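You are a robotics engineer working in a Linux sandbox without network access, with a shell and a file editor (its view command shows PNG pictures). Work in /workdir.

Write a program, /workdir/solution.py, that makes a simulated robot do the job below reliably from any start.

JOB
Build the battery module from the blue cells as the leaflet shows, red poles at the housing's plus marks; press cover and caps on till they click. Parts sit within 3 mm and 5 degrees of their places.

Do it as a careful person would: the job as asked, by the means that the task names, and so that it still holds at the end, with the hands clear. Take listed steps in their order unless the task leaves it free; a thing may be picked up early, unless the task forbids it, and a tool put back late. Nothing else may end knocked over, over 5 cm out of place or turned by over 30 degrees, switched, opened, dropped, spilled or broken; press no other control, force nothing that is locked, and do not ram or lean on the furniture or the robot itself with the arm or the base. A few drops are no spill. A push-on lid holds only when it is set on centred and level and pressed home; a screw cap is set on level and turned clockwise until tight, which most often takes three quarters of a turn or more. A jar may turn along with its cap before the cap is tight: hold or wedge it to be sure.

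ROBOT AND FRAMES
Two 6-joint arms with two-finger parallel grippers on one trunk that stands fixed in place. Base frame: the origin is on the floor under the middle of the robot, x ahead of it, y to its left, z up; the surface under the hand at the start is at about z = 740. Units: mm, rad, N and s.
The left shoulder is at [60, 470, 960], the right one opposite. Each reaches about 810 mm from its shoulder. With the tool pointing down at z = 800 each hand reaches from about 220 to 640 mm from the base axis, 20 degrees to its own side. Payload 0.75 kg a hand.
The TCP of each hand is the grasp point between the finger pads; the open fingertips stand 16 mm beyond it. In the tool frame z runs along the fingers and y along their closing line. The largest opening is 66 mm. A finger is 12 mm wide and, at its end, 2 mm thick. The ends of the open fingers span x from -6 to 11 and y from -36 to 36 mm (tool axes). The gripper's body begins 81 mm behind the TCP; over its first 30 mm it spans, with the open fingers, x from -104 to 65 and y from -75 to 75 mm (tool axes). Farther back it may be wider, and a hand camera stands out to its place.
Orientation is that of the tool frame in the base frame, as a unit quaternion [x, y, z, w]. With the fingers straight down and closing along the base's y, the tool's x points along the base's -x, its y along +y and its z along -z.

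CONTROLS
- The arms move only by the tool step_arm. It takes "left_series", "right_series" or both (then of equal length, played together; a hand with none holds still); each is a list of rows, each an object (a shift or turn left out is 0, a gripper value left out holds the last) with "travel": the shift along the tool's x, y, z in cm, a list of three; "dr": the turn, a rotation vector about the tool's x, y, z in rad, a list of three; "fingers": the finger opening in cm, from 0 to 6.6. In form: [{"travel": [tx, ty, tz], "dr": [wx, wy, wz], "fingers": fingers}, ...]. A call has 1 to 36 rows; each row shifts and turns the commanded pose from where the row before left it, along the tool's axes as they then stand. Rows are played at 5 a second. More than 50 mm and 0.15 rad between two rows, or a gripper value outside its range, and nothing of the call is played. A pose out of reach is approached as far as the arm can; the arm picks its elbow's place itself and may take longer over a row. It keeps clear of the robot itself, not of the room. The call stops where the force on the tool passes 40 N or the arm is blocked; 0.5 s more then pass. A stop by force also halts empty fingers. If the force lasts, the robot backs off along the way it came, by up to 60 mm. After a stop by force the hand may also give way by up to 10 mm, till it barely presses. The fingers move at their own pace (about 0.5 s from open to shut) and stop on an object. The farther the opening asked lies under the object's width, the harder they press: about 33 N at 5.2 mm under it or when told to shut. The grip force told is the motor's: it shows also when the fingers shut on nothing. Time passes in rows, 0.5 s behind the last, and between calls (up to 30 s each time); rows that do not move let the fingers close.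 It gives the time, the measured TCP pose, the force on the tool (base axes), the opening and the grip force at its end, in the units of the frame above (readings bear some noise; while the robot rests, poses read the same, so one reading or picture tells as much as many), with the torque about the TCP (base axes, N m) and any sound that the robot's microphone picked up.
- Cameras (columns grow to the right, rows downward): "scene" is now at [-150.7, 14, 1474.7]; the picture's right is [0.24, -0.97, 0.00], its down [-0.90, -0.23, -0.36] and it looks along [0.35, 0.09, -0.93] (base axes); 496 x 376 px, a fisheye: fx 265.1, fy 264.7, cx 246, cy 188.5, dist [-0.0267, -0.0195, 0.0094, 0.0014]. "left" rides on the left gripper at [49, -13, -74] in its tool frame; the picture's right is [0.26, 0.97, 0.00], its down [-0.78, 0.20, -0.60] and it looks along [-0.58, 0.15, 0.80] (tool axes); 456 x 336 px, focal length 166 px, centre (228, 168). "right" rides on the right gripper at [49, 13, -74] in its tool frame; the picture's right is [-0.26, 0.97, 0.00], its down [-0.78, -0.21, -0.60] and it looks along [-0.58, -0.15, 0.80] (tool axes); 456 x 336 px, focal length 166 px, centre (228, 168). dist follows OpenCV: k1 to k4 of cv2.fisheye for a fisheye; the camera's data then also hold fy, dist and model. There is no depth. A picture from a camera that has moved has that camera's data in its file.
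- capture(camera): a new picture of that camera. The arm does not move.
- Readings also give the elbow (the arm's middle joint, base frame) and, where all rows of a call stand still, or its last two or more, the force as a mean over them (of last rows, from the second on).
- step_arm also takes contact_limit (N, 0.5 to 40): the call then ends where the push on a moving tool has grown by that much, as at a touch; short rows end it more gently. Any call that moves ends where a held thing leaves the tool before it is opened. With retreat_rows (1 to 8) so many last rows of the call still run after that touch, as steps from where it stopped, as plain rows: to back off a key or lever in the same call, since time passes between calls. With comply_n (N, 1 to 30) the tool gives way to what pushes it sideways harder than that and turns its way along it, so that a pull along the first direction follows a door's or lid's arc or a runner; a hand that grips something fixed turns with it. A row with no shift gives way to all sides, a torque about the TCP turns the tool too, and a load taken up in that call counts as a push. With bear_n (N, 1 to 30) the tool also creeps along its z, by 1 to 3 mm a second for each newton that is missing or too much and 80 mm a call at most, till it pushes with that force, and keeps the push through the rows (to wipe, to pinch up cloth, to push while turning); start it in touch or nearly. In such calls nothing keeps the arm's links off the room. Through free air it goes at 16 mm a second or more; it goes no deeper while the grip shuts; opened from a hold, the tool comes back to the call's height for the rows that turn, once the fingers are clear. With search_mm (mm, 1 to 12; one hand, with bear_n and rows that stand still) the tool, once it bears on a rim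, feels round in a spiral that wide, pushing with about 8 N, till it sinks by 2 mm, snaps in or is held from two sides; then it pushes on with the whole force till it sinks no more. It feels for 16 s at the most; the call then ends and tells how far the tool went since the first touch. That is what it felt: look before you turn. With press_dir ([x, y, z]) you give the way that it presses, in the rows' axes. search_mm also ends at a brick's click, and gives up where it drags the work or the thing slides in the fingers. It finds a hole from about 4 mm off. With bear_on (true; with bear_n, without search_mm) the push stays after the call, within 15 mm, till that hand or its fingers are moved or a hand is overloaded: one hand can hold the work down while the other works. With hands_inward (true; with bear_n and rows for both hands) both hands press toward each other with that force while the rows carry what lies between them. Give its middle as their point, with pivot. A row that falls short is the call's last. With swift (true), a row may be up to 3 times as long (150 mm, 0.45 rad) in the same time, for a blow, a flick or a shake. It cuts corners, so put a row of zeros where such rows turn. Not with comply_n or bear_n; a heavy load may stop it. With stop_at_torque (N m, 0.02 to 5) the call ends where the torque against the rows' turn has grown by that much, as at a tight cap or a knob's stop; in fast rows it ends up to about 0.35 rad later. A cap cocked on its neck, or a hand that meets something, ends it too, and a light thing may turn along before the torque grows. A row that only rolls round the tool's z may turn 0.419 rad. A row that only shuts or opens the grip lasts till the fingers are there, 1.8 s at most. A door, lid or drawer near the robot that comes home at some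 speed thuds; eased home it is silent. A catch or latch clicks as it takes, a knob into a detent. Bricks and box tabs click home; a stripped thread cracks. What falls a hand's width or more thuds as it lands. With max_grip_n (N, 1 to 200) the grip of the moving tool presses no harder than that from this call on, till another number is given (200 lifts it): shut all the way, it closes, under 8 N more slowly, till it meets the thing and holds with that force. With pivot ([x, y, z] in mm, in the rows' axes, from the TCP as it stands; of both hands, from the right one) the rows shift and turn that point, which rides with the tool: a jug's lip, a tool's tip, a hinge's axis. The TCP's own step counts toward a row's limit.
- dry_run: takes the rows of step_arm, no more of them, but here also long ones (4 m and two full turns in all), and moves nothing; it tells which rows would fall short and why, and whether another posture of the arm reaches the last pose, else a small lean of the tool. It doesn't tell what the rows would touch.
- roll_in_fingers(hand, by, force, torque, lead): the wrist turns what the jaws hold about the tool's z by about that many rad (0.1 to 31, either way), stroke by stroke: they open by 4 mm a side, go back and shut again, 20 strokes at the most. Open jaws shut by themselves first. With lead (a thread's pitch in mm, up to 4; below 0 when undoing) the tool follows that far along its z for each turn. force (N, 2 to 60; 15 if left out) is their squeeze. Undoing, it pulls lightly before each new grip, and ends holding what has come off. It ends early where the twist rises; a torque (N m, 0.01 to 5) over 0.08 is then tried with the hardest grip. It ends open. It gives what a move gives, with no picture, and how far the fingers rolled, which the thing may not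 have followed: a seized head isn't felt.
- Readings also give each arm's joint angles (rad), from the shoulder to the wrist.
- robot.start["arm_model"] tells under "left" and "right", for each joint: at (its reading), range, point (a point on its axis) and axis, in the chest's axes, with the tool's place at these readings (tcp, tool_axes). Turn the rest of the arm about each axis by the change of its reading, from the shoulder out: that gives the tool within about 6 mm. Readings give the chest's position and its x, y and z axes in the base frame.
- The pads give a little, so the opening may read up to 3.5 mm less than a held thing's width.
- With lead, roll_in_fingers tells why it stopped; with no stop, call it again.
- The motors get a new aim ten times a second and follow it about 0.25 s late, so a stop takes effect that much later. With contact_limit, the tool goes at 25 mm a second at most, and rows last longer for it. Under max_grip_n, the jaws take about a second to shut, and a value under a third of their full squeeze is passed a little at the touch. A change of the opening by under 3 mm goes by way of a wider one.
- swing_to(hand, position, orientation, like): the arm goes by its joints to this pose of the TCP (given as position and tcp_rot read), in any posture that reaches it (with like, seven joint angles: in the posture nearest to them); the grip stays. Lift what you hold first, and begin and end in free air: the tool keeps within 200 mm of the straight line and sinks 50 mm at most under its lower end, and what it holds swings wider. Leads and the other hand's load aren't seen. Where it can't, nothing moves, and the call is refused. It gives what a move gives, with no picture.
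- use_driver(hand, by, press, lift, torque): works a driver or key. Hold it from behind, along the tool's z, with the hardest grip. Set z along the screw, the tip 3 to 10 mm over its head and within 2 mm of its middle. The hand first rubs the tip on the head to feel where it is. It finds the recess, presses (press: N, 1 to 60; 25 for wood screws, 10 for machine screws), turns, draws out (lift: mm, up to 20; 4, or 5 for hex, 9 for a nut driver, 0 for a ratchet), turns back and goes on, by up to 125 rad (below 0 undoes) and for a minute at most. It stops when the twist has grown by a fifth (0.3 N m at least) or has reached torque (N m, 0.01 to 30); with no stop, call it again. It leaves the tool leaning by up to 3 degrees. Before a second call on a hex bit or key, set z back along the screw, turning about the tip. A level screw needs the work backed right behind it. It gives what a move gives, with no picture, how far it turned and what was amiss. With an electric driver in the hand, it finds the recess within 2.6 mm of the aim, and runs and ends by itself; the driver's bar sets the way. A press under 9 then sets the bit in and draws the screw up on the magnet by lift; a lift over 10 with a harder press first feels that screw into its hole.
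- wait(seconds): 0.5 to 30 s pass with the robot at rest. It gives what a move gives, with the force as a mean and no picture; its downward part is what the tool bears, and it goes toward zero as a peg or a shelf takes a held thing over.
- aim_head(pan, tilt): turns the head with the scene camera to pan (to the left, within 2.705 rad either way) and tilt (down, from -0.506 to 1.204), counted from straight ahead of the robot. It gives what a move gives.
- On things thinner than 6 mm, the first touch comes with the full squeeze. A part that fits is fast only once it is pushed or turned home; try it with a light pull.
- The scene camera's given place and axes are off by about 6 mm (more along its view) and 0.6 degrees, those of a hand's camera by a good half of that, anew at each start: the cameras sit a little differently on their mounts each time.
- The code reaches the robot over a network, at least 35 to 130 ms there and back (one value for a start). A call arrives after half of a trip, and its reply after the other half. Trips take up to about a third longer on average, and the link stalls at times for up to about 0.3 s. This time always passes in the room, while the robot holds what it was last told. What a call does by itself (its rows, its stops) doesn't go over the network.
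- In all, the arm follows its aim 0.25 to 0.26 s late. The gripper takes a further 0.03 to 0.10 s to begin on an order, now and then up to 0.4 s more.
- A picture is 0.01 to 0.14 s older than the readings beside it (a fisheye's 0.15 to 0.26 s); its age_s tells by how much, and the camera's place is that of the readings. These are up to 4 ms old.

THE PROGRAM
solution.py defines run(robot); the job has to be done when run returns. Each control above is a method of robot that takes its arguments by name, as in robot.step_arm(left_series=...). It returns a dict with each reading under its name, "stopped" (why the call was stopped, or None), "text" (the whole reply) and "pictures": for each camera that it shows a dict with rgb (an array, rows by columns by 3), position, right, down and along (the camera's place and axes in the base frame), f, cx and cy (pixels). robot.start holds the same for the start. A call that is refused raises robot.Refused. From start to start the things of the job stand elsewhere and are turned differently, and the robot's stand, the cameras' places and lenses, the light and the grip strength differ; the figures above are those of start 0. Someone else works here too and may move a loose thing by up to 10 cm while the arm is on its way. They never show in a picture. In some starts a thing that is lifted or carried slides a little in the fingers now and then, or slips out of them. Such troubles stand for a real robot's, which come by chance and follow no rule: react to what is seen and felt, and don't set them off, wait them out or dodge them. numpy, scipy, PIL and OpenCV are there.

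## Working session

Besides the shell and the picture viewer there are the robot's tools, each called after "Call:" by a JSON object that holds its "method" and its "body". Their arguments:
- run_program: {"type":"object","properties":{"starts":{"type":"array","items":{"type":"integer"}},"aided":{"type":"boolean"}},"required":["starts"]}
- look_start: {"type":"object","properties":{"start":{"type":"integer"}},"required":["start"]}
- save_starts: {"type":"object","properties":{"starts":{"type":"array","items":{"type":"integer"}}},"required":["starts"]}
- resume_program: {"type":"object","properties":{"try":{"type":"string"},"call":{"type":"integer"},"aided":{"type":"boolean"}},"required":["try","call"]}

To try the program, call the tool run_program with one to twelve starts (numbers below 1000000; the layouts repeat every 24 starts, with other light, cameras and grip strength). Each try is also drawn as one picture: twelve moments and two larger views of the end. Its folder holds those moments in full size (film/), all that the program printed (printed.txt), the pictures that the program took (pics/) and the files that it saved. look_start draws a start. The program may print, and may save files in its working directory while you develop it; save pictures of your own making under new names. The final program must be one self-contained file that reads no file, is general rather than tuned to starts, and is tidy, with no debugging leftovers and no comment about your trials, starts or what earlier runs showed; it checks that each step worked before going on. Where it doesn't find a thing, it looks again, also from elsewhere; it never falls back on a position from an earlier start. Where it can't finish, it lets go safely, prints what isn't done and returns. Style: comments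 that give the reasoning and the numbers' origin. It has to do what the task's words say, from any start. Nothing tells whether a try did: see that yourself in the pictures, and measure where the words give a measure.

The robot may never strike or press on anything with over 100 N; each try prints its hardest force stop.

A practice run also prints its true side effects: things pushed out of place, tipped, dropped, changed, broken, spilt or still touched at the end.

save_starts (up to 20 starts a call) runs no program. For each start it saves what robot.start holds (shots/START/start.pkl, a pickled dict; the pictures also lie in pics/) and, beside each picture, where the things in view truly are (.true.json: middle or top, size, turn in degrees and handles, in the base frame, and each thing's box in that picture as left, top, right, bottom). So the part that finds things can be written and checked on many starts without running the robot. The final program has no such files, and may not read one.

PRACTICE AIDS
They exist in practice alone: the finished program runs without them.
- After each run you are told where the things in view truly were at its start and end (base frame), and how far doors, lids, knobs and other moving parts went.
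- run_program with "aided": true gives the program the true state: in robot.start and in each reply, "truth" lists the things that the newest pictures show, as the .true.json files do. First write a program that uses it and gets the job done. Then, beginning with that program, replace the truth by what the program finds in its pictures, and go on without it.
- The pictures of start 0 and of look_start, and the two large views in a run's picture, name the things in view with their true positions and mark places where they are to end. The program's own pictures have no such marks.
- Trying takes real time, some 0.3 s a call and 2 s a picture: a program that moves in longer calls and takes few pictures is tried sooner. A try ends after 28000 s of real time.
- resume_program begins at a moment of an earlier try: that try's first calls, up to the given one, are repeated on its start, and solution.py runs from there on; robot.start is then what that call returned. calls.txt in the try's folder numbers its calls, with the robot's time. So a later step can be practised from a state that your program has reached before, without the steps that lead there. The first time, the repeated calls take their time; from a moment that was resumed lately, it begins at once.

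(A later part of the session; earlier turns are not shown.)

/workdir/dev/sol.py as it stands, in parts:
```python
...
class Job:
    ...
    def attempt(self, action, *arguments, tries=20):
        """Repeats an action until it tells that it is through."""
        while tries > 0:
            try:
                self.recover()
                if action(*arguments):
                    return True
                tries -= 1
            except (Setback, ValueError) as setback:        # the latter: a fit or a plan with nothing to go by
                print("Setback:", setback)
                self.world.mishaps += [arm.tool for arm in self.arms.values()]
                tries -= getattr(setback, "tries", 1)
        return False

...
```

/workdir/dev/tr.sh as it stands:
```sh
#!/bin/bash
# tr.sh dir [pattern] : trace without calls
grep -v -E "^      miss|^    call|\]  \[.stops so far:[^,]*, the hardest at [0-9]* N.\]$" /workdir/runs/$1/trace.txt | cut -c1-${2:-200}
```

Call:
{"method": "run_program", "body": {"starts": [157,167,155,152,158,148,149,150,151,153,154,156], "aided": true}}

```text
start 157: the program ran to its end; ended at 1024 s after 424 calls; force stops 0; side effects: none; picture: runs/019_start157/film.png
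truly, at the start (base frame, mm): blue cell middle [342.0, 115.0, 759.0], turned -175.0 degrees; blue cell middle [316.0, 249.0, 791.0], turned 134.0 degrees; blue cell middle [460.0, 333.0, 797.0], turned -19.0 degrees; blue cell middle [540.0, 146.0, 783.0], turned -120.0 degrees; blue cell middle [535.0, 305.0, 797.0], turned 90.0 degrees; blue cell middle [535.0, 390.0, 797.0], turned -90.0 degrees; busbar carrier middle [566.0, -319.0, 761.0], turned -87.0 degrees; copper strap middle [372.0, 120.0, 745.0], turned -177.0 degrees; copper strap middle [393.0, -311.0, 745.0], turned -34.0 degrees; copper strap middle [326.0, -463.0, 745.0], turned -177.0 degrees; copper strap middle [340.0, 25.0, 745.0], turned 55.0 degrees; copper strap middle [406.0, -409.0, 745.0], turned -20.0 degrees; silver strap middle [396.0, -245.0, 745.0], turned 80.0 degrees; silver strap middle [323.0, -201.0, 745.0], turned -128.0 degrees; busbar cover middle [483.0, -252.0, 748.0], turned -89.0 degrees; red pole cap middle [576.0, 42.0, 750.0], turned 5.0 degrees
truly, at the end (base frame, mm): blue cell middle [485.0, -16.0, 801.0], turned 90.0 degrees; blue cell middle [485.0, 75.0, 801.0], turned -90.0 degrees; blue cell middle [485.0, 44.0, 801.0], turned 90.0 degrees; blue cell middle [485.0, -76.0, 801.0], turned 90.0 degrees; blue cell middle [485.0, -46.0, 801.0], turned -90.0 degrees; blue cell middle [485.0, 14.0, 801.0], turned -89.0 degrees; busbar carrier middle [485.0, 0.0, 849.0], turned -90.0 degrees; silver strap middle [470.0, 90.0, 850.0], turned 89.0 degrees; busbar cover middle [485.0, 0.0, 852.0], turned -91.0 degrees; red pole cap middle [469.0, 105.0, 857.0], turned 170.0 degrees; mica strip middle [340.0, 715.0, 751.0], turned -89.0 degrees; mica strip middle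 [425.0, 715.0, 751.0], turned -90.0 degrees
The module is built.

start 167: the program ran to its end; ended at 1510 s after 492 calls; force stops 0; side effects: none; picture: runs/019_start167/film.png
truly, at the start (base frame, mm): blue cell middle [449.0, 298.0, 797.0], turned 40.0 degrees; blue cell middle [454.0, 382.0, 797.0], turned 154.0 degrees; blue cell middle [420.0, 500.0, 791.0], turned -82.0 degrees; blue cell middle [593.0, 179.0, 791.0], turned -21.0 degrees; blue cell middle [635.0, 299.0, 791.0], turned 88.0 degrees; blue cell middle [755.0, 308.0, 791.0], turned 109.0 degrees; busbar carrier middle [335.0, -109.0, 756.0], turned -90.0 degrees; copper strap middle [317.0, -332.0, 745.0], turned -31.0 degrees; copper strap middle [374.0, -264.0, 745.0], turned -22.0 degrees; copper strap middle [357.0, -408.0, 745.0], turned 52.0 degrees; copper strap middle [359.0, -111.0, 745.0], turned 92.0 degrees; copper strap middle [602.0, -2.0, 745.0], turned 117.0 degrees; silver strap middle [589.0, -108.0, 745.0], turned 177.0 degrees; silver strap middle [361.0, 97.0, 745.0], turned -38.0 degrees; busbar cover middle [475.0, -192.0, 748.0], turned -87.0 degrees; red pole cap middle [406.0, -184.0, 750.0], turned 109.0 degrees
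truly, at the end (base frame, mm): blue cell middle [486.0, 125.0, 801.0], turned -90.0 degrees; blue cell middle [485.0, 65.0, 801.0], turned -90.0 degrees; blue cell middle [485.0, 5.0, 801.0], turned -90.0 degrees; blue cell middle [485.0, 35.0, 801.0], turned 90.0 degrees; blue cell middle [486.0, 95.0, 801.0], turned 90.0 degrees; blue cell middle [486.0, -25.0, 801.0], turned 90.0 degrees; busbar carrier middle [485.0, 51.0, 849.0], turned -90.0 degrees; silver strap middle [469.0, 140.0, 850.0], turned -91.0 degrees; busbar cover middle [485.0, 51.0, 852.0], turned -89.0 degrees; red pole cap middle [469.0, 156.0, 857.0], turned 47.0 degrees; black pole cap middle [277.0, -121.0, 750.0], turned 81.0 degrees; mica strip middle [340.0, 765.0, 751.0], turned -89.0 degrees; mica strip middle [425.0, 765.0, 751.0], turned -90.0 degrees
Not done: black cap

start 155: the program ran to its end; ended at 919 s after 402 calls; force stops 0; side effects: none; picture: runs/019_start155/film.png
truly, at the start (base frame, mm): blue cell middle [321.0, 14.0, 791.0], turned 36.0 degrees; blue cell middle [470.0, 235.0, 797.0], turned -106.0 degrees; blue cell middle [395.0, 340.0, 797.0], turned 90.0 degrees; blue cell middle [678.0, 159.0, 791.0], turned 74.0 degrees; blue cell middle [638.0, 239.0, 791.0], turned 110.0 degrees; blue cell middle [631.0, 314.0, 791.0], turned 111.0 degrees; busbar carrier middle [577.0, -350.0, 761.0], turned -90.0 degrees; copper strap middle [572.0, 14.0, 745.0], turned -92.0 degrees; copper strap middle [395.0, -182.0, 745.0], turned 93.0 degrees; copper strap middle [457.0, -495.0, 745.0], turned 42.0 degrees; copper strap middle [606.0, -122.0, 745.0], turned -180.0 degrees; silver strap middle [489.0, -254.0, 745.0], turned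 24.0 degrees; silver strap middle [341.0, -163.0, 745.0], turned 55.0 degrees; busbar cover middle [403.0, -305.0, 748.0], turned -89.0 degrees; red pole cap middle [300.0, 163.0, 750.0], turned -76.0 degrees; black pole cap middle [353.0, 102.0, 750.0], turned -113.0 degrees
truly, at the end (base frame, mm): blue cell middle [486.0, 24.0, 801.0], turned -90.0 degrees; blue cell middle [485.0, -36.0, 801.0], turned -90.0 degrees; blue cell middle [486.0, -95.0, 801.0], turned -90.0 degrees; blue cell middle [486.0, -125.0, 801.0], turned 90.0 degrees; blue cell middle [486.0, -65.0, 801.0], turned 90.0 degrees; blue cell middle [485.0, -6.0, 801.0], turned 90.0 degrees; busbar carrier middle [486.0, -51.0, 849.0], turned -89.0 degrees; silver strap middle [470.0, 39.0, 850.0], turned 91.0 degrees; busbar cover middle [486.0, -51.0, 852.0], turned -90.0 degrees; red pole cap middle [469.0, 54.0, 857.0], turned 21.0 degrees; mica strip middle [340.0, 665.0, 751.0], turned -89.0 degrees; mica strip middle [425.0, 665.0, 751.0], turned -90.0 degrees; end block middle [340.0, 840.0, 756.0], turned -90.0 degrees
The module is built.

start 152: the program ran to its end; ended at 739 s after 331 calls; force stops 0; side effects: none; picture: runs/019_start152/film.png
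truly, at the start (base frame, mm): blue cell middle [325.0, 216.0, 791.0], turned 25.0 degrees; blue cell middle [445.0, 396.0, 797.0], turned 66.0 degrees; blue cell middle [396.0, 532.0, 791.0], turned 118.0 degrees; blue cell middle [608.0, 154.0, 791.0], turned -89.0 degrees; blue cell middle [559.0, 391.0, 797.0], turned 72.0 degrees; blue cell middle [614.0, 459.0, 791.0], turned 21.0 degrees; busbar carrier middle [331.0, -33.0, 749.0], turned 89.0 degrees; copper strap middle [383.0, -207.0, 745.0], turned 1.0 degrees; copper strap middle [388.0, -23.0, 745.0], turned 59.0 degrees; copper strap middle [561.0, -231.0, 745.0], turned 167.0 degrees; copper strap middle [372.0, -279.0, 745.0], turned -62.0 degrees; copper strap middle [499.0, -346.0, 745.0], turned -137.0 degrees; silver strap middle [317.0, -196.0, 745.0], turned -166.0 degrees; silver strap middle [414.0, -386.0, 745.0], turned -43.0 degrees; busbar cover middle [467.0, -197.0, 748.0], turned -85.0 degrees; red pole cap middle [329.0, 112.0, 750.0], turned -124.0 degrees
truly, at the end (base frame, mm): blue cell middle [485.0, 35.0, 801.0], turned 90.0 degrees; blue cell middle [485.0, 5.0, 801.0], turned -90.0 degrees; blue cell middle [485.0, 65.0, 801.0], turned -90.0 degrees; blue cell middle [486.0, -25.0, 801.0], turned 90.0 degrees; blue cell middle [485.0, 95.0, 801.0], turned 90.0 degrees; blue cell middle [485.0, 125.0, 801.0], turned -90.0 degrees; busbar carrier middle [485.0, 51.0, 849.0], turned -89.0 degrees; silver strap middle [471.0, -40.0, 850.0], turned -87.0 degrees; busbar cover middle [485.0, 51.0, 852.0], turned -89.0 degrees; black pole cap middle [471.0, -55.0, 857.0], turned -73.0 degrees; mica strip middle [340.0, 765.0, 751.0], turned -89.0 degrees; mica strip middle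 [425.0, 765.0, 751.0], turned -90.0 degrees
The module is built.

start 158: the program ran to its end; ended at 984 s after 401 calls; force stops 0; side effects: none; picture: runs/019_start158/film.png
truly, at the start (base frame, mm): blue cell middle [345.0, 220.0, 797.0], turned -90.0 degrees; blue cell middle [415.0, 269.0, 797.0], turned -21.0 degrees; blue cell middle [416.0, 376.0, 797.0], turned -118.0 degrees; blue cell middle [540.0, 141.0, 791.0], turned 167.0 degrees; blue cell middle [487.0, 262.0, 797.0], turned 75.0 degrees; blue cell middle [619.0, 255.0, 791.0], turned 155.0 degrees; busbar carrier middle [424.0, -445.0, 749.0], turned 5.0 degrees; copper strap middle [313.0, 13.0, 745.0], turned 7.0 degrees; copper strap middle [299.0, -245.0, 745.0], turned -177.0 degrees; copper strap middle [686.0, -308.0, 745.0], turned -65.0 degrees; copper strap middle [277.0, -187.0, 745.0], turned -32.0 degrees; copper strap middle [350.0, -47.0, 745.0], turned -97.0 degrees; silver strap middle [271.0, 91.0, 745.0], turned 93.0 degrees; silver strap middle [556.0, -104.0, 745.0], turned 7.0 degrees; busbar cover middle [476.0, -245.0, 748.0], turned -16.0 degrees; red pole cap middle [335.0, -159.0, 750.0], turned 131.0 degrees
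truly, at the end (base frame, mm): blue cell middle [435.0, -16.0, 801.0], turned 90.0 degrees; blue cell middle [435.0, 45.0, 801.0], turned 90.0 degrees; blue cell middle [435.0, 75.0, 801.0], turned -90.0 degrees; blue cell middle [435.0, -46.0, 801.0], turned -90.0 degrees; blue cell middle [435.0, 14.0, 801.0], turned -90.0 degrees; blue cell middle [435.0, -75.0, 801.0], turned 90.0 degrees; busbar carrier middle [435.0, -1.0, 849.0], turned -91.0 degrees; copper strap middle [452.0, 60.0, 850.0], turned -91.0 degrees; silver strap middle [420.0, 90.0, 850.0], turned 88.0 degrees; busbar cover middle [435.0, -1.0, 852.0], turned 89.0 degrees; red pole cap middle [421.0, 104.0, 857.0], turned 95.0 degrees; black pole cap middle [417.0, -105.0, 857.0], turned 39.0 degrees; mica strip middle [290.0, 715.0, 751.0], turned -89.0 degrees; mica strip middle [375.0, 715.0, 751.0], turned -90.0 degrees; mica strip middle [460.0, 715.0, 751.0], turned -89.0 degrees
The module is built.

start 148: the program ran to its end; ended at 724 s after 313 calls; force stops 0; side effects: none; picture: runs/019_start148/film.png
truly, at the start (base frame, mm): blue cell middle [345.0, 220.0, 797.0], turned -90.0 degrees; blue cell middle [360.0, 270.0, 797.0], turned -99.0 degrees; blue cell middle [407.0, 456.0, 791.0], turned 139.0 degrees; blue cell middle [485.0, 220.0, 797.0], turned -90.0 degrees; blue cell middle [586.0, 285.0, 791.0], turned 51.0 degrees; blue cell middle [581.0, 416.0, 791.0], turned -33.0 degrees; busbar carrier middle [411.0, -397.0, 756.0], turned 178.0 degrees; copper strap middle [252.0, -353.0, 745.0], turned 70.0 degrees; copper strap middle [303.0, -153.0, 745.0], turned 42.0 degrees; copper strap middle [308.0, -248.0, 745.0], turned 111.0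 degrees; copper strap middle [332.0, -79.0, 745.0], turned -141.0 degrees; copper strap middle [264.0, -54.0, 745.0], turned -78.0 degrees; silver strap middle [318.0, 123.0, 745.0], turned 149.0 degrees; silver strap middle [324.0, 17.0, 745.0], turned -16.0 degrees; busbar cover middle [395.0, -254.0, 748.0], turned 88.0 degrees; red pole cap middle [557.0, -112.0, 750.0], turned 30.0 degrees
truly, at the end (base frame, mm): blue cell middle [436.0, -16.0, 801.0], turned 90.0 degrees; blue cell middle [436.0, 44.0, 801.0], turned 90.0 degrees; blue cell middle [436.0, 74.0, 801.0], turned -90.0 degrees; blue cell middle [436.0, -45.0, 801.0], turned -90.0 degrees; blue cell middle [436.0, 14.0, 801.0], turned -90.0 degrees; blue cell middle [435.0, -76.0, 801.0], turned 90.0 degrees; busbar carrier middle [435.0, -2.0, 849.0], turned -90.0 degrees; copper strap middle [452.0, -61.0, 850.0], turned 88.0 degrees; copper strap middle [419.0, -31.0, 850.0], turned 91.0 degrees; silver strap middle [419.0, -91.0, 850.0], turned 90.0 degrees; busbar cover middle [435.0, -2.0, 852.0], turned -90.0 degrees; red pole cap middle [420.0, 104.0, 857.0], turned 38.0 degrees; mica strip middle [290.0, 715.0, 751.0], turned -89.0 degrees; mica strip middle [375.0, 715.0, 751.0], turned -90.0 degrees; mica strip middle [460.0, 715.0, 751.0], turned -89.0 degrees
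The module is built.

start 149: the program ran to its end; ended at 2011 s after 796 calls; force stops 0; side effects: none; picture: runs/019_start149/film.png
truly, at the start (base frame, mm): blue cell middle [341.0, 2.0, 791.0], turned 98.0 degrees; blue cell middle [395.0, 255.0, 797.0], turned -90.0 degrees; blue cell middle [483.0, 214.0, 797.0], turned -59.0 degrees; blue cell middle [648.0, 164.0, 791.0], turned 112.0 degrees; blue cell middle [573.0, 292.0, 797.0], turned -153.0 degrees; blue cell middle [555.0, 426.0, 753.0], turned -136.0 degrees; busbar carrier middle [577.0, -350.0, 761.0], turned -90.0 degrees; copper strap middle [457.0, -285.0, 745.0], turned -97.0 degrees; copper strap middle [379.0, -208.0, 745.0], turned 70.0 degrees; copper strap middle [311.0, -75.0, 745.0], turned 119.0 degrees; copper strap middle [368.0, -462.0, 745.0], turned 52.0 degrees; silver strap middle [397.0, -34.0, 745.0], turned 82.0 degrees; silver strap middle [381.0, -119.0, 745.0], turned 64.0 degrees; busbar cover middle [313.0, -286.0, 748.0], turned -91.0 degrees; black pole cap middle [293.0, 182.0, 750.0], turned 128.0 degrees; module housing middle [485.0, -50.0, 793.0], turned -90.0 degrees
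truly, at the end (base frame, mm): blue cell middle [485.0, -94.0, 801.0], turned -90.0 degrees; blue cell middle [485.0, -34.0, 801.0], turned -90.0 degrees; blue cell middle [484.0, 26.0, 801.0], turned -90.0 degrees; blue cell middle [485.0, -64.0, 801.0], turned 90.0 degrees; blue cell middle [485.0, -4.0, 801.0], turned 90.0 degrees; blue cell middle [485.0, -124.0, 801.0], turned 90.0 degrees; busbar carrier middle [485.0, -49.0, 849.0], turned -89.0 degrees; copper strap middle [501.0, -108.0, 850.0], turned -90.0 degrees; copper strap middle [468.0, -78.0, 850.0], turned -90.0 degrees; silver strap middle [346.0, -414.0, 745.0], turned 81.0 degrees; silver strap middle [468.0, 41.0, 850.0], turned 90.0 degrees; busbar cover middle [313.0, -286.0, 748.0], turned -91.0 degrees; red pole cap middle [322.0, 132.0, 750.0], turned -117.0 degrees; mica strip middle [340.0, 665.0, 751.0], turned -89.0 degrees; mica strip middle [425.0, 665.0, 751.0], turned -90.0 degrees; end block middle [340.0, 840.0, 756.0], turned -90.0 degrees
Not done: silver strap, silver strap, cover, red cap, black cap

start 150: the program ran to its end; ended at 852 s after 356 calls; force stops 0; side effects: none; picture: runs/019_start150/film.png
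truly, at the start (base frame, mm): blue cell middle [331.0, 212.0, 791.0], turned 58.0 degrees; blue cell middle [282.0, 392.0, 753.0], turned 20.0 degrees; blue cell middle [536.0, 527.0, 791.0], turned -99.0 degrees; blue cell middle [502.0, 214.0, 797.0], turned -143.0 degrees; blue cell middle [458.0, 290.0, 797.0], turned -92.0 degrees; blue cell middle [613.0, 419.0, 791.0], turned -80.0 degrees; busbar carrier middle [595.0, -54.0, 756.0], turned 95.0 degrees; copper strap middle [409.0, -269.0, 745.0], turned -155.0 degrees; copper strap middle [517.0, -386.0, 745.0], turned 70.0 degrees; copper strap middle [414.0, -195.0, 745.0], turned -105.0 degrees; copper strap middle [371.0, 19.0, 745.0], turned 53.0 degrees; copper strap middle [340.0, -225.0, 745.0], turned -49.0 degrees; silver strap middle [310.0, 73.0, 745.0], turned -102.0 degrees; silver strap middle [377.0, -92.0, 745.0], turned -15.0 degrees; busbar cover middle [502.0, -211.0, 748.0], turned 92.0 degrees; red pole cap middle [733.0, 331.0, 750.0], turned 67.0 degrees
truly, at the end (base frame, mm): blue cell middle [485.0, 125.0, 801.0], turned -90.0 degrees; blue cell middle [485.0, -24.0, 801.0], turned 90.0 degrees; blue cell middle [486.0, 65.0, 801.0], turned -90.0 degrees; blue cell middle [485.0, 35.0, 801.0], turned 90.0 degrees; blue cell middle [486.0, 95.0, 801.0], turned 90.0 degrees; blue cell middle [486.0, 5.0, 801.0], turned -90.0 degrees; busbar carrier middle [486.0, 51.0, 849.0], turned -90.0 degrees; silver strap middle [470.0, 141.0, 850.0], turned 90.0 degrees; busbar cover middle [486.0, 51.0, 852.0], turned 90.0 degrees; red pole cap middle [470.0, 156.0, 857.0], turned -12.0 degrees; black pole cap middle [470.0, -54.0, 857.0], turned 36.0 degrees; mica strip middle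 [340.0, 765.0, 751.0], turned -89.0 degrees; mica strip middle [425.0, 765.0, 751.0], turned -89.0 degrees
The module is built.

start 151: the program ran to its end; ended at 833 s after 359 calls; force stops 0; side effects: none; picture: runs/019_start151/film.png
truly, at the start (base frame, mm): blue cell middle [245.0, 228.0, 753.0], turned -85.0 degrees; blue cell middle [395.0, 267.0, 797.0], turned -45.0 degrees; blue cell middle [375.0, 470.0, 791.0], turned 74.0 degrees; blue cell middle [592.0, 161.0, 753.0], turned 170.0 degrees; blue cell middle [639.0, 227.0, 791.0], turned -3.0 degrees; blue cell middle [589.0, 341.0, 791.0], turned 98.0 degrees; busbar carrier middle [554.0, -83.0, 749.0], turned 89.0 degrees; copper strap middle [298.0, -265.0, 745.0], turned -73.0 degrees; copper strap middle [602.0, -336.0, 745.0], turned 129.0 degrees; copper strap middle [292.0, -382.0, 745.0], turned 39.0 degrees; copper strap middle [479.0, -255.0, 745.0], turned 78.0 degrees; copper strap middle [282.0, -154.0, 745.0], turned 180.0 degrees; busbar cover middle [404.0, -247.0, 748.0], turned -76.0 degrees; red pole cap middle [341.0, 153.0, 750.0], turned 178.0 degrees; black pole cap middle [268.0, -8.0, 750.0], turned 11.0 degrees; module housing middle [435.0, 0.0, 793.0], turned -90.0 degrees
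truly, at the end (base frame, mm): blue cell middle [435.0, -75.0, 801.0], turned 89.0 degrees; blue cell middle [435.0, -46.0, 801.0], turned -90.0 degrees; blue cell middle [436.0, 75.0, 801.0], turned -90.0 degrees; blue cell middle [435.0, -15.0, 801.0], turned 90.0 degrees; blue cell middle [435.0, 15.0, 801.0], turned -90.0 degrees; blue cell middle [435.0, 45.0, 801.0], turned 89.0 degrees; busbar carrier middle [435.0, -1.0, 849.0], turned -91.0 degrees; silver strap middle [420.0, 89.0, 850.0], turned 88.0 degrees; busbar cover middle [435.0, -1.0, 852.0], turned -91.0 degrees; red pole cap middle [421.0, 104.0, 857.0], turned 165.0 degrees; black pole cap middle [417.0, -106.0, 857.0], turned 141.0 degrees; mica strip middle [290.0, 715.0, 751.0], turned -89.0 degrees; mica strip middle [375.0, 715.0, 751.0], turned -90.0 degrees; mica strip middle [460.0, 715.0, 751.0], turned -89.0 degrees
The module is built.

start 153: the program ran to its end; ended at 1076 s after 431 calls; force stops 0; side effects: none; picture: runs/019_start153/film.png
truly, at the start (base frame, mm): blue cell middle [467.0, 277.0, 797.0], turned -175.0 degrees; blue cell middle [395.0, 255.0, 797.0], turned -90.0 degrees; blue cell middle [394.0, 438.0, 753.0], turned 94.0 degrees; blue cell middle [589.0, 60.0, 791.0], turned 47.0 degrees; blue cell middle [701.0, 251.0, 791.0], turned -167.0 degrees; blue cell middle [632.0, 342.0, 791.0], turned -78.0 degrees; busbar carrier middle [593.0, -257.0, 761.0], turned -84.0 degrees; copper strap middle [606.0, -15.0, 745.0], turned 105.0 degrees; copper strap middle [397.0, -122.0, 745.0], turned -119.0 degrees; copper strap middle [551.0, -200.0, 745.0], turned 59.0 degrees; copper strap middle [333.0, 23.0, 745.0], turned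 77.0 degrees; copper strap middle [325.0, -220.0, 745.0], turned 151.0 degrees; silver strap middle [307.0, -124.0, 745.0], turned 141.0 degrees; silver strap middle [336.0, -56.0, 745.0], turned 28.0 degrees; busbar cover middle [391.0, -387.0, 748.0], turned 85.0 degrees; red pole cap middle [299.0, 203.0, 750.0], turned 62.0 degrees
truly, at the end (base frame, mm): blue cell middle [485.0, 26.0, 801.0], turned -90.0 degrees; blue cell middle [485.0, -95.0, 801.0], turned -90.0 degrees; blue cell middle [486.0, -64.0, 801.0], turned 89.0 degrees; blue cell middle [485.0, -125.0, 801.0], turned 90.0 degrees; blue cell middle [486.0, -4.0, 801.0], turned 90.0 degrees; blue cell middle [486.0, -34.0, 801.0], turned -90.0 degrees; busbar carrier middle [485.0, -50.0, 849.0], turned -91.0 degrees; busbar cover middle [485.0, -50.0, 852.0], turned -90.0 degrees; black pole cap middle [468.0, -155.0, 857.0], turned -19.0 degrees; mica strip middle [340.0, 665.0, 751.0], turned -89.0 degrees; mica strip middle [425.0, 665.0, 751.0], turned -89.0 degrees; end block middle [340.0, 840.0, 756.0], turned -90.0 degrees
The module is built.

start 154: the program ran to its end; ended at 1327 s after 480 calls; force stops 0; side effects: none; picture: runs/019_start154/film.png
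truly, at the start (base frame, mm): blue cell middle [428.0, 253.0, 797.0], turned -84.0 degrees; blue cell middle [515.0, 298.0, 797.0], turned 110.0 degrees; blue cell middle [453.0, 501.0, 791.0], turned 156.0 degrees; blue cell middle [687.0, 193.0, 753.0], turned -171.0 degrees; blue cell middle [683.0, 297.0, 791.0], turned 176.0 degrees; blue cell middle [598.0, 479.0, 753.0], turned -79.0 degrees; busbar carrier middle [398.0, -275.0, 749.0], turned -162.0 degrees; copper strap middle [434.0, -450.0, 745.0], turned -41.0 degrees; copper strap middle [403.0, -74.0, 745.0], turned -88.0 degrees; copper strap middle [451.0, -96.0, 745.0], turned -73.0 degrees; copper strap middle [589.0, -248.0, 745.0], turned 22.0 degrees; copper strap middle [373.0, -408.0, 745.0], turned 88.0 degrees; silver strap middle [551.0, -187.0, 745.0], turned 85.0 degrees; silver strap middle [444.0, -325.0, 745.0], turned 95.0 degrees; busbar cover middle [663.0, -97.0, 748.0], turned 85.0 degrees; red pole cap middle [411.0, 24.0, 750.0], turned -144.0 degrees
truly, at the end (base frame, mm): blue cell middle [536.0, 15.0, 801.0], turned -90.0 degrees; blue cell middle [536.0, -45.0, 801.0], turned -89.0 degrees; blue cell middle [535.0, 75.0, 801.0], turned -89.0 degrees; blue cell middle [536.0, -75.0, 801.0], turned 90.0 degrees; blue cell middle [535.0, 45.0, 801.0], turned 90.0 degrees; blue cell middle [535.0, -15.0, 801.0], turned 90.0 degrees; busbar carrier middle [536.0, 1.0, 849.0], turned -90.0 degrees; busbar cover middle [536.0, 1.0, 852.0], turned -89.0 degrees; mica strip middle [390.0, 715.0, 751.0], turned -89.0 degrees; mica strip middle [475.0, 715.0, 751.0], turned -89.0 degrees
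Not done: black cap

start 156: the program ran to its end; ended at 929 s after 385 calls; force stops 0; side effects: none; picture: runs/019_start156/film.png
truly, at the start (base frame, mm): blue cell middle [371.0, 114.0, 794.0], turned -159.0 degrees; blue cell middle [321.0, 264.0, 794.0], turned -73.0 degrees; blue cell middle [414.0, 292.0, 797.0], turned 103.0 degrees; blue cell middle [535.0, 170.0, 797.0], turned -90.0 degrees; blue cell middle [535.0, 255.0, 797.0], turned 90.0 degrees; blue cell middle [528.0, 303.0, 797.0], turned -82.0 degrees; busbar carrier middle [541.0, -327.0, 761.0], turned 90.0 degrees; copper strap middle [401.0, -463.0, 745.0], turned 134.0 degrees; copper strap middle [633.0, -224.0, 745.0], turned -100.0 degrees; copper strap middle [608.0, -163.0, 745.0], turned -6.0 degrees; copper strap middle [504.0, -329.0, 745.0], turned -54.0 degrees; copper strap middle [457.0, -512.0, 745.0], turned -133.0 degrees; silver strap middle [367.0, 40.0, 745.0], turned -171.0 degrees; silver strap middle [374.0, -91.0, 745.0], turned -66.0 degrees; busbar cover middle [388.0, -302.0, 748.0], turned -107.0 degrees; red pole cap middle [397.0, -6.0, 750.0], turned -85.0 degrees
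truly, at the end (base frame, mm): blue cell middle [485.0, 25.0, 801.0], turned -90.0 degrees; blue cell middle [485.0, -95.0, 801.0], turned -90.0 degrees; blue cell middle [485.0, -35.0, 801.0], turned -90.0 degrees; blue cell middle [485.0, -125.0, 801.0], turned 90.0 degrees; blue cell middle [486.0, -5.0, 801.0], turned 90.0 degrees; blue cell middle [485.0, -65.0, 801.0], turned 90.0 degrees; busbar carrier middle [485.0, -51.0, 849.0], turned -91.0 degrees; busbar cover middle [485.0, -51.0, 852.0], turned 89.0 degrees; black pole cap middle [467.0, -155.0, 857.0], turned -35.0 degrees; mica strip middle [340.0, 665.0, 751.0], turned -89.0 degrees; mica strip middle [425.0, 665.0, 751.0], turned -90.0 degrees; end block middle [340.0, 840.0, 756.0], turned -90.0 degrees
The module is built.
```

```bash
cd /workdir; for d in runs/019_*; do echo "$d $(grep SURVEY $d/trace.txt | cut -c1-60) $(grep -E "Setback" $d/trace.txt | sed 's/Setback: the //;s/Setback: //' | cut -c1-44 | sort | uniq -c | sort -rn | head -5 | tr -s ' ' | tr '\n' ';')"; done; for s in 167 154; do echo == $s; dev/tr.sh 019_start$s 170 | grep -E "SURVEY|DOUBT|SEARCHED|black" | head -24; done
```

```text
runs/019_start148 SURVEY [] [435.   7. 790.] cpu 32 
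runs/019_start149 SURVEY [] [492. -44. 790.] cpu 32  10 silver strap can't be built in as it is held; 6 something is in the way of the right hand; 2 silver strap does not go into its place; 1 something is in the way of the left hand; 1 silver strap doesn't sit in the hand as it s;
runs/019_start150 SURVEY [] [486.  56. 789.] cpu 27  1 fingers shut to 0.0 mm, not on the carrier; 1 carrier lies otherwise than was thought; 1 carrier can't be reached;
runs/019_start151 SURVEY [] [435.   1. 790.] cpu 29 
runs/019_start152 SURVEY [] [492.  54. 790.] cpu 28  1 cell does not sit in its place;
runs/019_start153 SURVEY [] [501. -44. 790.] cpu 32  2 stopped in row 7 (right hand): the held thin; 1 red cap is not where it was; 1 carrier does not sit in its place;
runs/019_start154 SURVEY [] [534.   4. 790.] cpu 28  8 black cap lies otherwise than was thought; 3 fingers shut to 0.0 mm, not on the black cap; 3 black cap is not where it was; 2 black cap can't be reached;
runs/019_start155 SURVEY [] [482. -52. 790.] cpu 30  1 silver strap doesn't sit in the hand as it s; 1 silver strap can't be built in as it is held;
runs/019_start156 SURVEY [] [489. -41. 789.] cpu 28  1 silver strap doesn't sit in the hand as it s;
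runs/019_start157 SURVEY [] [477.  -2. 789.] cpu 34  1 stopped in row 7 (left hand): the held thing; 1 stopped in row 1 (right hand): the held thin; 1 something is in the way of the right hand; 1 copper strap lies otherwise than was thought; 1 copper strap is not where it was;
runs/019_start158 SURVEY [] [431.   9. 790.] cpu 28  1 silver strap does not sit in its place; 1 fingers don't get down to the copper strap;
runs/019_start167 SURVEY [('copper', 4)] [477.  52. 790.] cpu 32  13 black cap lies otherwise than was thought; 2 fingers shut to 0.0 mm, not on the black cap; 2 black cap is not where it was; 1 copper strap is not where it was; 1 black cap can't be reached;
== 167
SURVEY [('copper', 4)] [477.  52. 790.] cpu 32
SEARCHED copper strap [ 315.7 -333.7  759. ] -> [([367.0, -263.0, 745.0], np.float64(1.0)), ([350.0, -407.0, 745.0], np.float64(1.0)), ([392.0, -306.0, 745.0], np.float64
 LEG black cap [252. 205. 750.] up1.00 left cost 2.8 home True stop None rough False w15.5 lean 38
    look#110 black cap held=False ok=True pres 0.79 agree 0.10/0.09/0.36 d [-0.5 -9.1 14.8] [ 31.2 -27.5  -1.4] true [ 171. -208.    4.] yaw -9 tilt 0 err [-321.1   -3.4 
Setback: the black cap lies otherwise than was thought
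 LEG black cap [266. 201. 762.] up0.75 left cost 2.8 home True stop None rough False w15.5 lean 19
    look#111 black cap held=False ok=True pres 0.89 agree 0.00/0.14/0.28 d [ 30.9   8.2 -11.7] [-31.9 -15.5  11.2] true [ 171. -208.    4.] yaw -9 tilt 0 err [-349.2  -19
Setback: the black cap lies otherwise than was thought
 LEG black cap [250. 230. 771.] up0.73 left cost 2.8 home True stop None rough False w15.5 lean 12
    look#112 black cap held=False ok=True pres 0.74 agree 0.37/0.50 d [34.1 -2.6 10.4] [ 0.6 -2.5  8.7] true [ 171. -208.    4.] yaw -9 tilt 0 err [-366.6  -18.6   51.2]
Setback: the black cap lies otherwise than was thought
 LEG black cap [251. 247. 801.] up0.70 right cost 3.2 home True stop None rough False w15.5 lean 46
    look#113 black cap held=False ok=False pres -0.79 agree 0.00/0.13/0.06 d [0. 0. 0.] [0. 0. 0.] true [ 171. -208.    4.] yaw -9 tilt 0 err [-366.6  -18.6   51.2]
Setback: the black cap is not where it was
SEARCHED black cap [251.7 240.3 812.5] -> [([248.0, 348.0, 748.0], np.float64(0.0))]  true [ 171. -208.    4.] yaw -9 tilt 0 err [-467.9  -21.2   -2.4]
 LEG black cap [248. 348. 748.] up0.00 left cost 27.0 home False stop None rough True w15 lean 36
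    look#114 black cap held=False ok=True pres 0.87 agree 0.29/0.30/0.38 d [ 1.1 -0.1  0.3] [-0.7 -7.1  0. ] 
Setback: the fingers shut to 0.0 mm, not on the black cap
 LEG black cap [248. 348. 748.] up0.01 left cost 27.5 home False stop None rough True w15 lean 45
    look#115 black cap held=False ok=True pres 0.68 agree 0.00/0.25/0.10 d [ -2.2  -1.9 -16.9] [ 0.8 -3.6  6.3] 
Setback: the black cap lies otherwise than was thought
 LEG black cap [253. 332. 746.] up-0.01 left cost 29.8 home False stop None rough True w15 lean 51
    look#116 black cap held=False ok=True pres 0.54 agree 0.18/0.26/0.17 d [  0.6   1.2 -16.2] [ 2.  -0.8 -4.8] 
Setback: the black cap lies otherwise than was thought
== 154
SURVEY [] [534.   4. 790.] cpu 28
 LEG black cap [293.   2. 750.] up1.00 right cost 0.5 home True stop None rough False w15.5 lean 22
    look#113 black cap held=False ok=True pres 0.82 agree 0.14/0.29/0.13 d [11.6 -8.2  7. ] [25.  -8.4 -6.6] 
Setback: the black cap lies otherwise than was thought
 LEG black cap [304.  -9. 756.] up0.90 right cost 0.5 home True stop None rough False w15.5 lean 22
    look#114 black cap held=False ok=True pres 0.65 agree 0.11/0.02/0.29 d [-2.9  7.  29.4] [44.5  0.7 -8.9] 
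Setback: the black cap lies otherwise than was thought
 LEG black cap [299. -20. 779.] up0.34 right cost 0.6 home True stop None rough False w15.5 lean 49
    look#115 black cap held=False ok=False pres 0.26 agree 0.07/0.09 d [0. 0. 0.] [0. 0. 0.] 
Setback: the black cap is not where it was
SEARCHED black cap [297.9 -33.5 785.4] -> [([307.0, -152.0, 748.0], np.float64(0.0))]  
 LEG black cap [ 307. -152.  748.] up0.00 left cost 9.9 home False stop [326. -58.] rough True w15 lean 33
    look#116 black cap held=False ok=True pres 0.86 agree 0.43/0.22 d [-0.4  0.2 -0.7] [ 0.2 -1.6 -0. ] 
Setback: the fingers shut to 0.0 mm, not on the black cap
 LEG black cap [ 308. -152.  748.] up-0.00 right cost 26.6 home False stop None rough True w15 lean 3
    look#117 black cap held=False ok=True pres 0.82 agree 0.31/0.46 d [-2.1  6.9 17. ] [-8.4 -1.1 -6.7] 
Setback: the black cap lies otherwise than was thought
 LEG black cap [ 310. -135.  756.] up0.14 right cost 1.0 home True stop None rough False w15.5 lean 44
    look#118 black cap held=False ok=True pres 0.62 agree 0.33/0.25/0.26 d [0.4 1.3 0. ] [ 0.9 -0.2 -0.1] 
Setback: the fingers shut to 0.0 mm, not on the black cap
 LEG black cap [ 309. -136.  757.] up0.13 right cost 4.3 home True stop None rough False w15.5 lean 35
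    look#119 black cap held=False ok=False pres 0.60 agree 0.12/0.08 d [0. 0. 0.] [0. 0. 0.] 
Setback: the black cap is not where it was
SEARCHED black cap [ 312.6 -124.2  766.3] -> [([310.0, -240.0, 748.0], np.float64(0.0))]  
```

```bash
cd /workdir; dev/tr.sh 019_start149 190 | grep -n -A70 -m1 "LEG silver" | grep -v CALL | head -80
```

```text
153: LEG silver strap [ 389. -113.  745.] up1.00 right cost 3.9 home True stop None rough False w12.8 lean 45
154-    look#87 silver strap held=False ok=True pres 0.98 agree 0.81 d [-0.4  0.4 -0.7] [-0.1 -0.8 -0.8] true [  69. -104.   -1.] yaw -26 tilt 0 err [-0.8  0.2 -0.1]
155-    look#88 silver strap held=True ok=True pres 0.28 agree 0.77 d [-1.   0.4  1.4] [-0.6  3.5 -0.1] true [  69. -106.   44.] yaw -26 tilt 0 err [-0.2  1.1  0.2]
156-    look#89 silver strap held=True ok=True pres 0.05 agree 0.82 d [-1.5 -0.3 -0.4] [0.3 0.2 0.8] true [-90. -15. 133.] yaw 0 tilt 3 err [-2.2  0.2  0.8]
157-   down [0.9 0.9 1.3]
158-    look#90 silver strap held=True ok=True pres 0.14 agree 0.57/0.10/0.13 d [-0.5  0.1  0.1] [0.4 1.4 0.8] true [-90. -15. 104.] yaw -1 tilt 2 err [-1.6  0.1  0.8]
159-   held misfit 0.49
160-    look#91 silver strap held=False ok=False pres 0.05 agree 0.20 d [0. 0. 0.] [0. 0. 0.] true [-91. -16. 104.] yaw -1 tilt 1 err [-0.6  1.1  0.8]
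161-Setback: the silver strap did not stay where it was put
162-SEARCHED silver strap [476.9  48.2 850.3] -> [([404.0, -28.0, 745.0], np.float64(1.0)), ([273.0, -458.0, 746.0], np.float64(-0.91))]  true [-91. -16. 104.] yaw -1 tilt 1 err [ 503.3 -208.9 -
163- LEG silver strap [404. -28. 745.] up1.00 left cost 5.8 home True stop None rough False w8.6 lean 30
164-    look#92 silver strap held=False ok=True pres 0.94 agree 0.86 d [ 0.2  0.6 -0.5] [-0.5 -0.1 -0.4] true [-16. -88.  -1.] yaw -8 tilt 0 err [ 0.3 -0.1  0.1]
165-    look#93 silver strap held=True ok=True pres 0.04 agree 0.83 d [-0.2  0.4  0.7] [-0.6  0.5 -1.3] true [-15. -88.  45.] yaw -8 tilt 0 err [-0.4  0.2 -0.7]
166-Setback: the silver strap can't be built in as it is held
167-    look#94 silver strap held=True ok=True pres 0.83 agree 0.74 d [-0.   1.  -0.3] [-0.1 -0.2 -1.2] true [ -20. -151.   45.] yaw 7 tilt 1 err [0.1 0.3 0.3]
168-    look#95 silver strap held=False ok=True pres 0.94 agree 0.77 d [-0.4  0.  -0.9] [-1.8 -0.9  1. ] true [ -20. -153.   -1.] yaw 9 tilt 0 err [-0.6 -0.1  0.7]
169- LEG silver strap [339. -24. 745.] up1.00 left cost 1.4 home True stop None rough False w12.8 lean 13
170-    look#96 silver strap held=False ok=True pres 0.97 agree 1.00 d [ 0.6 -0.1  0. ] [-0.1  0.4  1.4] true [ -20. -153.   -1.] yaw 9 tilt 0 err [ 0.1 -0.1  0.7]
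171-    look#97 silver strap held=True ok=True pres 0.88 agree 0.86 d [ 0.2 -0.1  0.1] [-0.3 -3.1  0.4] true [ -21. -152.   45.] yaw 9 tilt 1 err [ 0.3 -0.6  0.1]
172-    look#98 silver strap held=True ok=True pres 0.14 agree 0.67 d [-0.2 -0.2  0.7] [-0.   0.8 -0.8] true [-90. -14. 133.] yaw -1 tilt 3 err [ 0.1 -0.7  1. ]
173-   down [ 1.8 -1.9 11.3]
174-    look#99 silver strap held=True ok=True pres 0.14 agree 0.64/0.10/0.11 d [ 0.1  0.4 -0.2] [-0.1 -0.6  0.7] true [-88. -14. 115.] yaw -1 tilt 2 err [-0.1  0.3  0.2]
175-   held misfit 3.94
176-    look#100 silver strap held=True ok=True pres 0.16 agree 0.79 d [ 0.1 -0.1 -0.1] [-0.1 -0.5 -0.3] true [-88. -13. 133.] yaw -1 tilt 2 err [ 0.1 -0.6  0.9]
177-   down [ 2.5 -1.4 11.9]
179-   searched [ 1.5  1.4 11.7]
180-    look#101 silver strap held=True ok=True pres 0.33 agree 0.58/0.62 d [0.9 2.2 2.2] [-3.9 -2.6  6.8] true [-91. -15. 115.] yaw -3 tilt 1 err [0.7 3.3 2.6]
181-   held misfit 4.94
182-    look#102 silver strap held=True ok=True pres 0.24 agree 0.46/0.41/0.33 d [-0.3 -0.5 -0.6] [-1.8  0.2 -0.6] true [-91. -11. 128.] yaw -2 tilt 1 err [0.9 2.4 3. ]
183-   down [ 6.1 -1.2 14.2]
185-   searched [ 6.5 -1.6 13.7]
186-    look#103 silver strap held=True ok=True pres 0.22 agree 0.51/0.42/0.16 d [-0.6  0.2 -0.5] [-1.1  1.6 -0.6] true [-89. -12. 115.] yaw -6 tilt 8 err [1.2 3.4 2.4]
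187-   held misfit 4.61
188-    look#104 silver strap held=True ok=True pres 0.16 agree 0.53/0.42/0.38 d [ 0.1 -0.2 -0.4] [-0.5 -0.2 -0.3] true [-88. -13. 127.] yaw -7 tilt 8 err [1.4 3.3 1.3]
189-   down [ 1.5 -4.2 12.3]
191-   searched [-0.3 -3.3 12.9]
192-    look#105 silver strap held=True ok=True pres 0.13 agree 0.46/0.11/0.16 d [-0.2  0.2 -0.1] [ 0.3  0.9 -0.8] true [-87. -19. 115.] yaw -5 tilt 9 err [0.4 2.7 1.2]
193-   held misfit 4.20
194-    look#106 silver strap held=True ok=True pres 0.15 agree 0.48/0.44/0.32 d [0.2 0.4 0.1] [-0.6 -0.5  2.1] true [-85. -22. 123.] yaw -5 tilt 9 err [0.5 2.8 2.3]
195-   down [-0.7 -7.9 12.1]
197-   searched [-0.  -8.  11.7]
198-    look#107 silver strap held=True ok=True pres 0.12 agree 0.49/0.18/0.21 d [-0.5  0.1  0.4] [-0.5  1.7  1.1] true [-82. -20. 114.] yaw -4 tilt 12 err [0.1 3.8 1.9]
199-   held misfit 4.12
200-Setback: the silver strap does not go into its place
201-    look#108 silver strap held=True ok=True pres 0.83 agree 0.93/0.94 d [-0.4 -2.1 -1.8] [ 0.   2.1 -5.2] true [-321.  143.   52.] yaw 5 tilt 18 err [0.2 1.6 0.8]
202-    look#109 silver strap held=False ok=True pres 0.94 agree 0.93 d [ 0.6 -1.  -1.6] [-1.4 -2.4  1.9] true [-325.  144.   -1.] yaw 13 tilt 0 err [1.2 1.4 5. ]
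203- LEG silver strap [635. 282. 749.] up1.00 left cost 0.8 home True stop None rough False w12.8 lean 21
204-    look#110 silver strap held=False ok=True pres 0.97 agree 0.92/0.93 d [-1.1 -0.2 -2.3] [-0.6  1.2  0.9] true [-325.  144.   -1.] yaw 13 tilt 0 err [0.2 1.1 2.6]
205-    look#111 silver strap held=True ok=True pres 0.94 agree 0.72 d [-0.  -0.4 -0.5] [-1.6 -0.5  0.5] true [-324.  147.   46.] yaw 13 tilt 1 err [0.  0.6 0.8]
206-    look#112 silver strap held=True ok=True pres 0.48 agree 0.75 d [ 0.2  0.  -0.3] [-0.2 -0.1 -0.5] true [-88. -19. 133.] yaw -1 tilt 2 err [ 0.8  0.6 -0.3]
207-   down [ 2.1 -1.7 10.6]
208-    look#113 silver strap held=True ok=True pres 0.34 agree 0.82/0.21 d [-0.8 -0.3  0.6] [-0.3  0.9 -0.1] true [-89. -13. 115.] yaw -1 tilt 1 err [ 0.1 -0.  -0.3]
209-   held misfit 3.63
210-    look#114 silver strap held=True ok=True pres 0.47 agree 0.61 d [-0.1 -0.1  0.2] [-0.5  0.5  0.3] true [-88. -13. 131.] yaw -2 tilt 1 err [-0.5 -0.2  0.4]
211-   down [ 2.7 -1.2 11.5]
213-   searched [ 1.6  4.3 10.8]
214-    look#115 silver strap held=True ok=True pres 0.23 agree 0.79/0.38 d [-0.5 -0.1  0.8] [ 0.5  0.8 -0.1] true [-93. -14. 115.] yaw -2 tilt 2 err [-0.8  0.1  0.5]
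215-   held misfit 4.01
216-    look#116 silver strap held=True ok=True pres 0.51 agree 0.85 d [-0.5 -0.   0.3] [ 0.7 -0.3 -0.3] true [-97. -10. 127.] yaw -2 tilt 3 err [-1.3  0.   1.1]
217-   down [ 9.3  1.4 11.7]
219-   searched [14.2  3.   1.8]
220-    look#117 silver strap held=True ok=True pres 0.63 agree 0.61 d [-0.9 -0.1  0.7] [0.  0.5 0.1] true [-91.  -1. 104.] yaw -1 tilt 2 err [-2.2 -0.6  2.1]
221-   held misfit 4.00
222-    look#118 silver strap held=True ok=True pres 0.55 agree 0.74 d [ 0.3  0.3 -0.1] [ 0.6  0.1 -0.4] true [-91.  -1. 131.] yaw -1 tilt 2 err [-1.8  0.3  1.6]
223-   down [ 2.3 -3.8 13.6]
```

```bash
cd /workdir; cat dev/m.py; python3 dev/m.py 019_start167 110 114; cp /tmp/m.png /tmp/m1.png; python3 dev/m.py 019_start154 113 116; cp /tmp/m.png /tmp/m2.png;  python3 dev/m.py 019_start149 90 91; ls runs/019_start154/pics | head -5;  ls runs/019_start154/pics | wc -l
```

```text
import sys,cv2,numpy as np
d=sys.argv[1];ims=[cv2.imread(f'/workdir/runs/{d}/look{int(n):03d}.jpg') for n in sys.argv[2:]]
for im,n in zip(ims,sys.argv[2:]): cv2.putText(im,n,(8,30),0,1,(0,0,255),2)
c=2 if len(ims)<=4 else 3
while len(ims)%c: ims.append(ims[0]*0)
M=np.vstack([np.hstack(ims[i:i+c]) for i in range(0,len(ims),c)]);k=min(1,1500/M.shape[1]);cv2.imwrite('/tmp/m.png',cv2.resize(M,None,fx=k,fy=k,interpolation=cv2.INTER_AREA))
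000_left.json
000_left.png
000_right.json
000_right.png
000_scene.json
338
```

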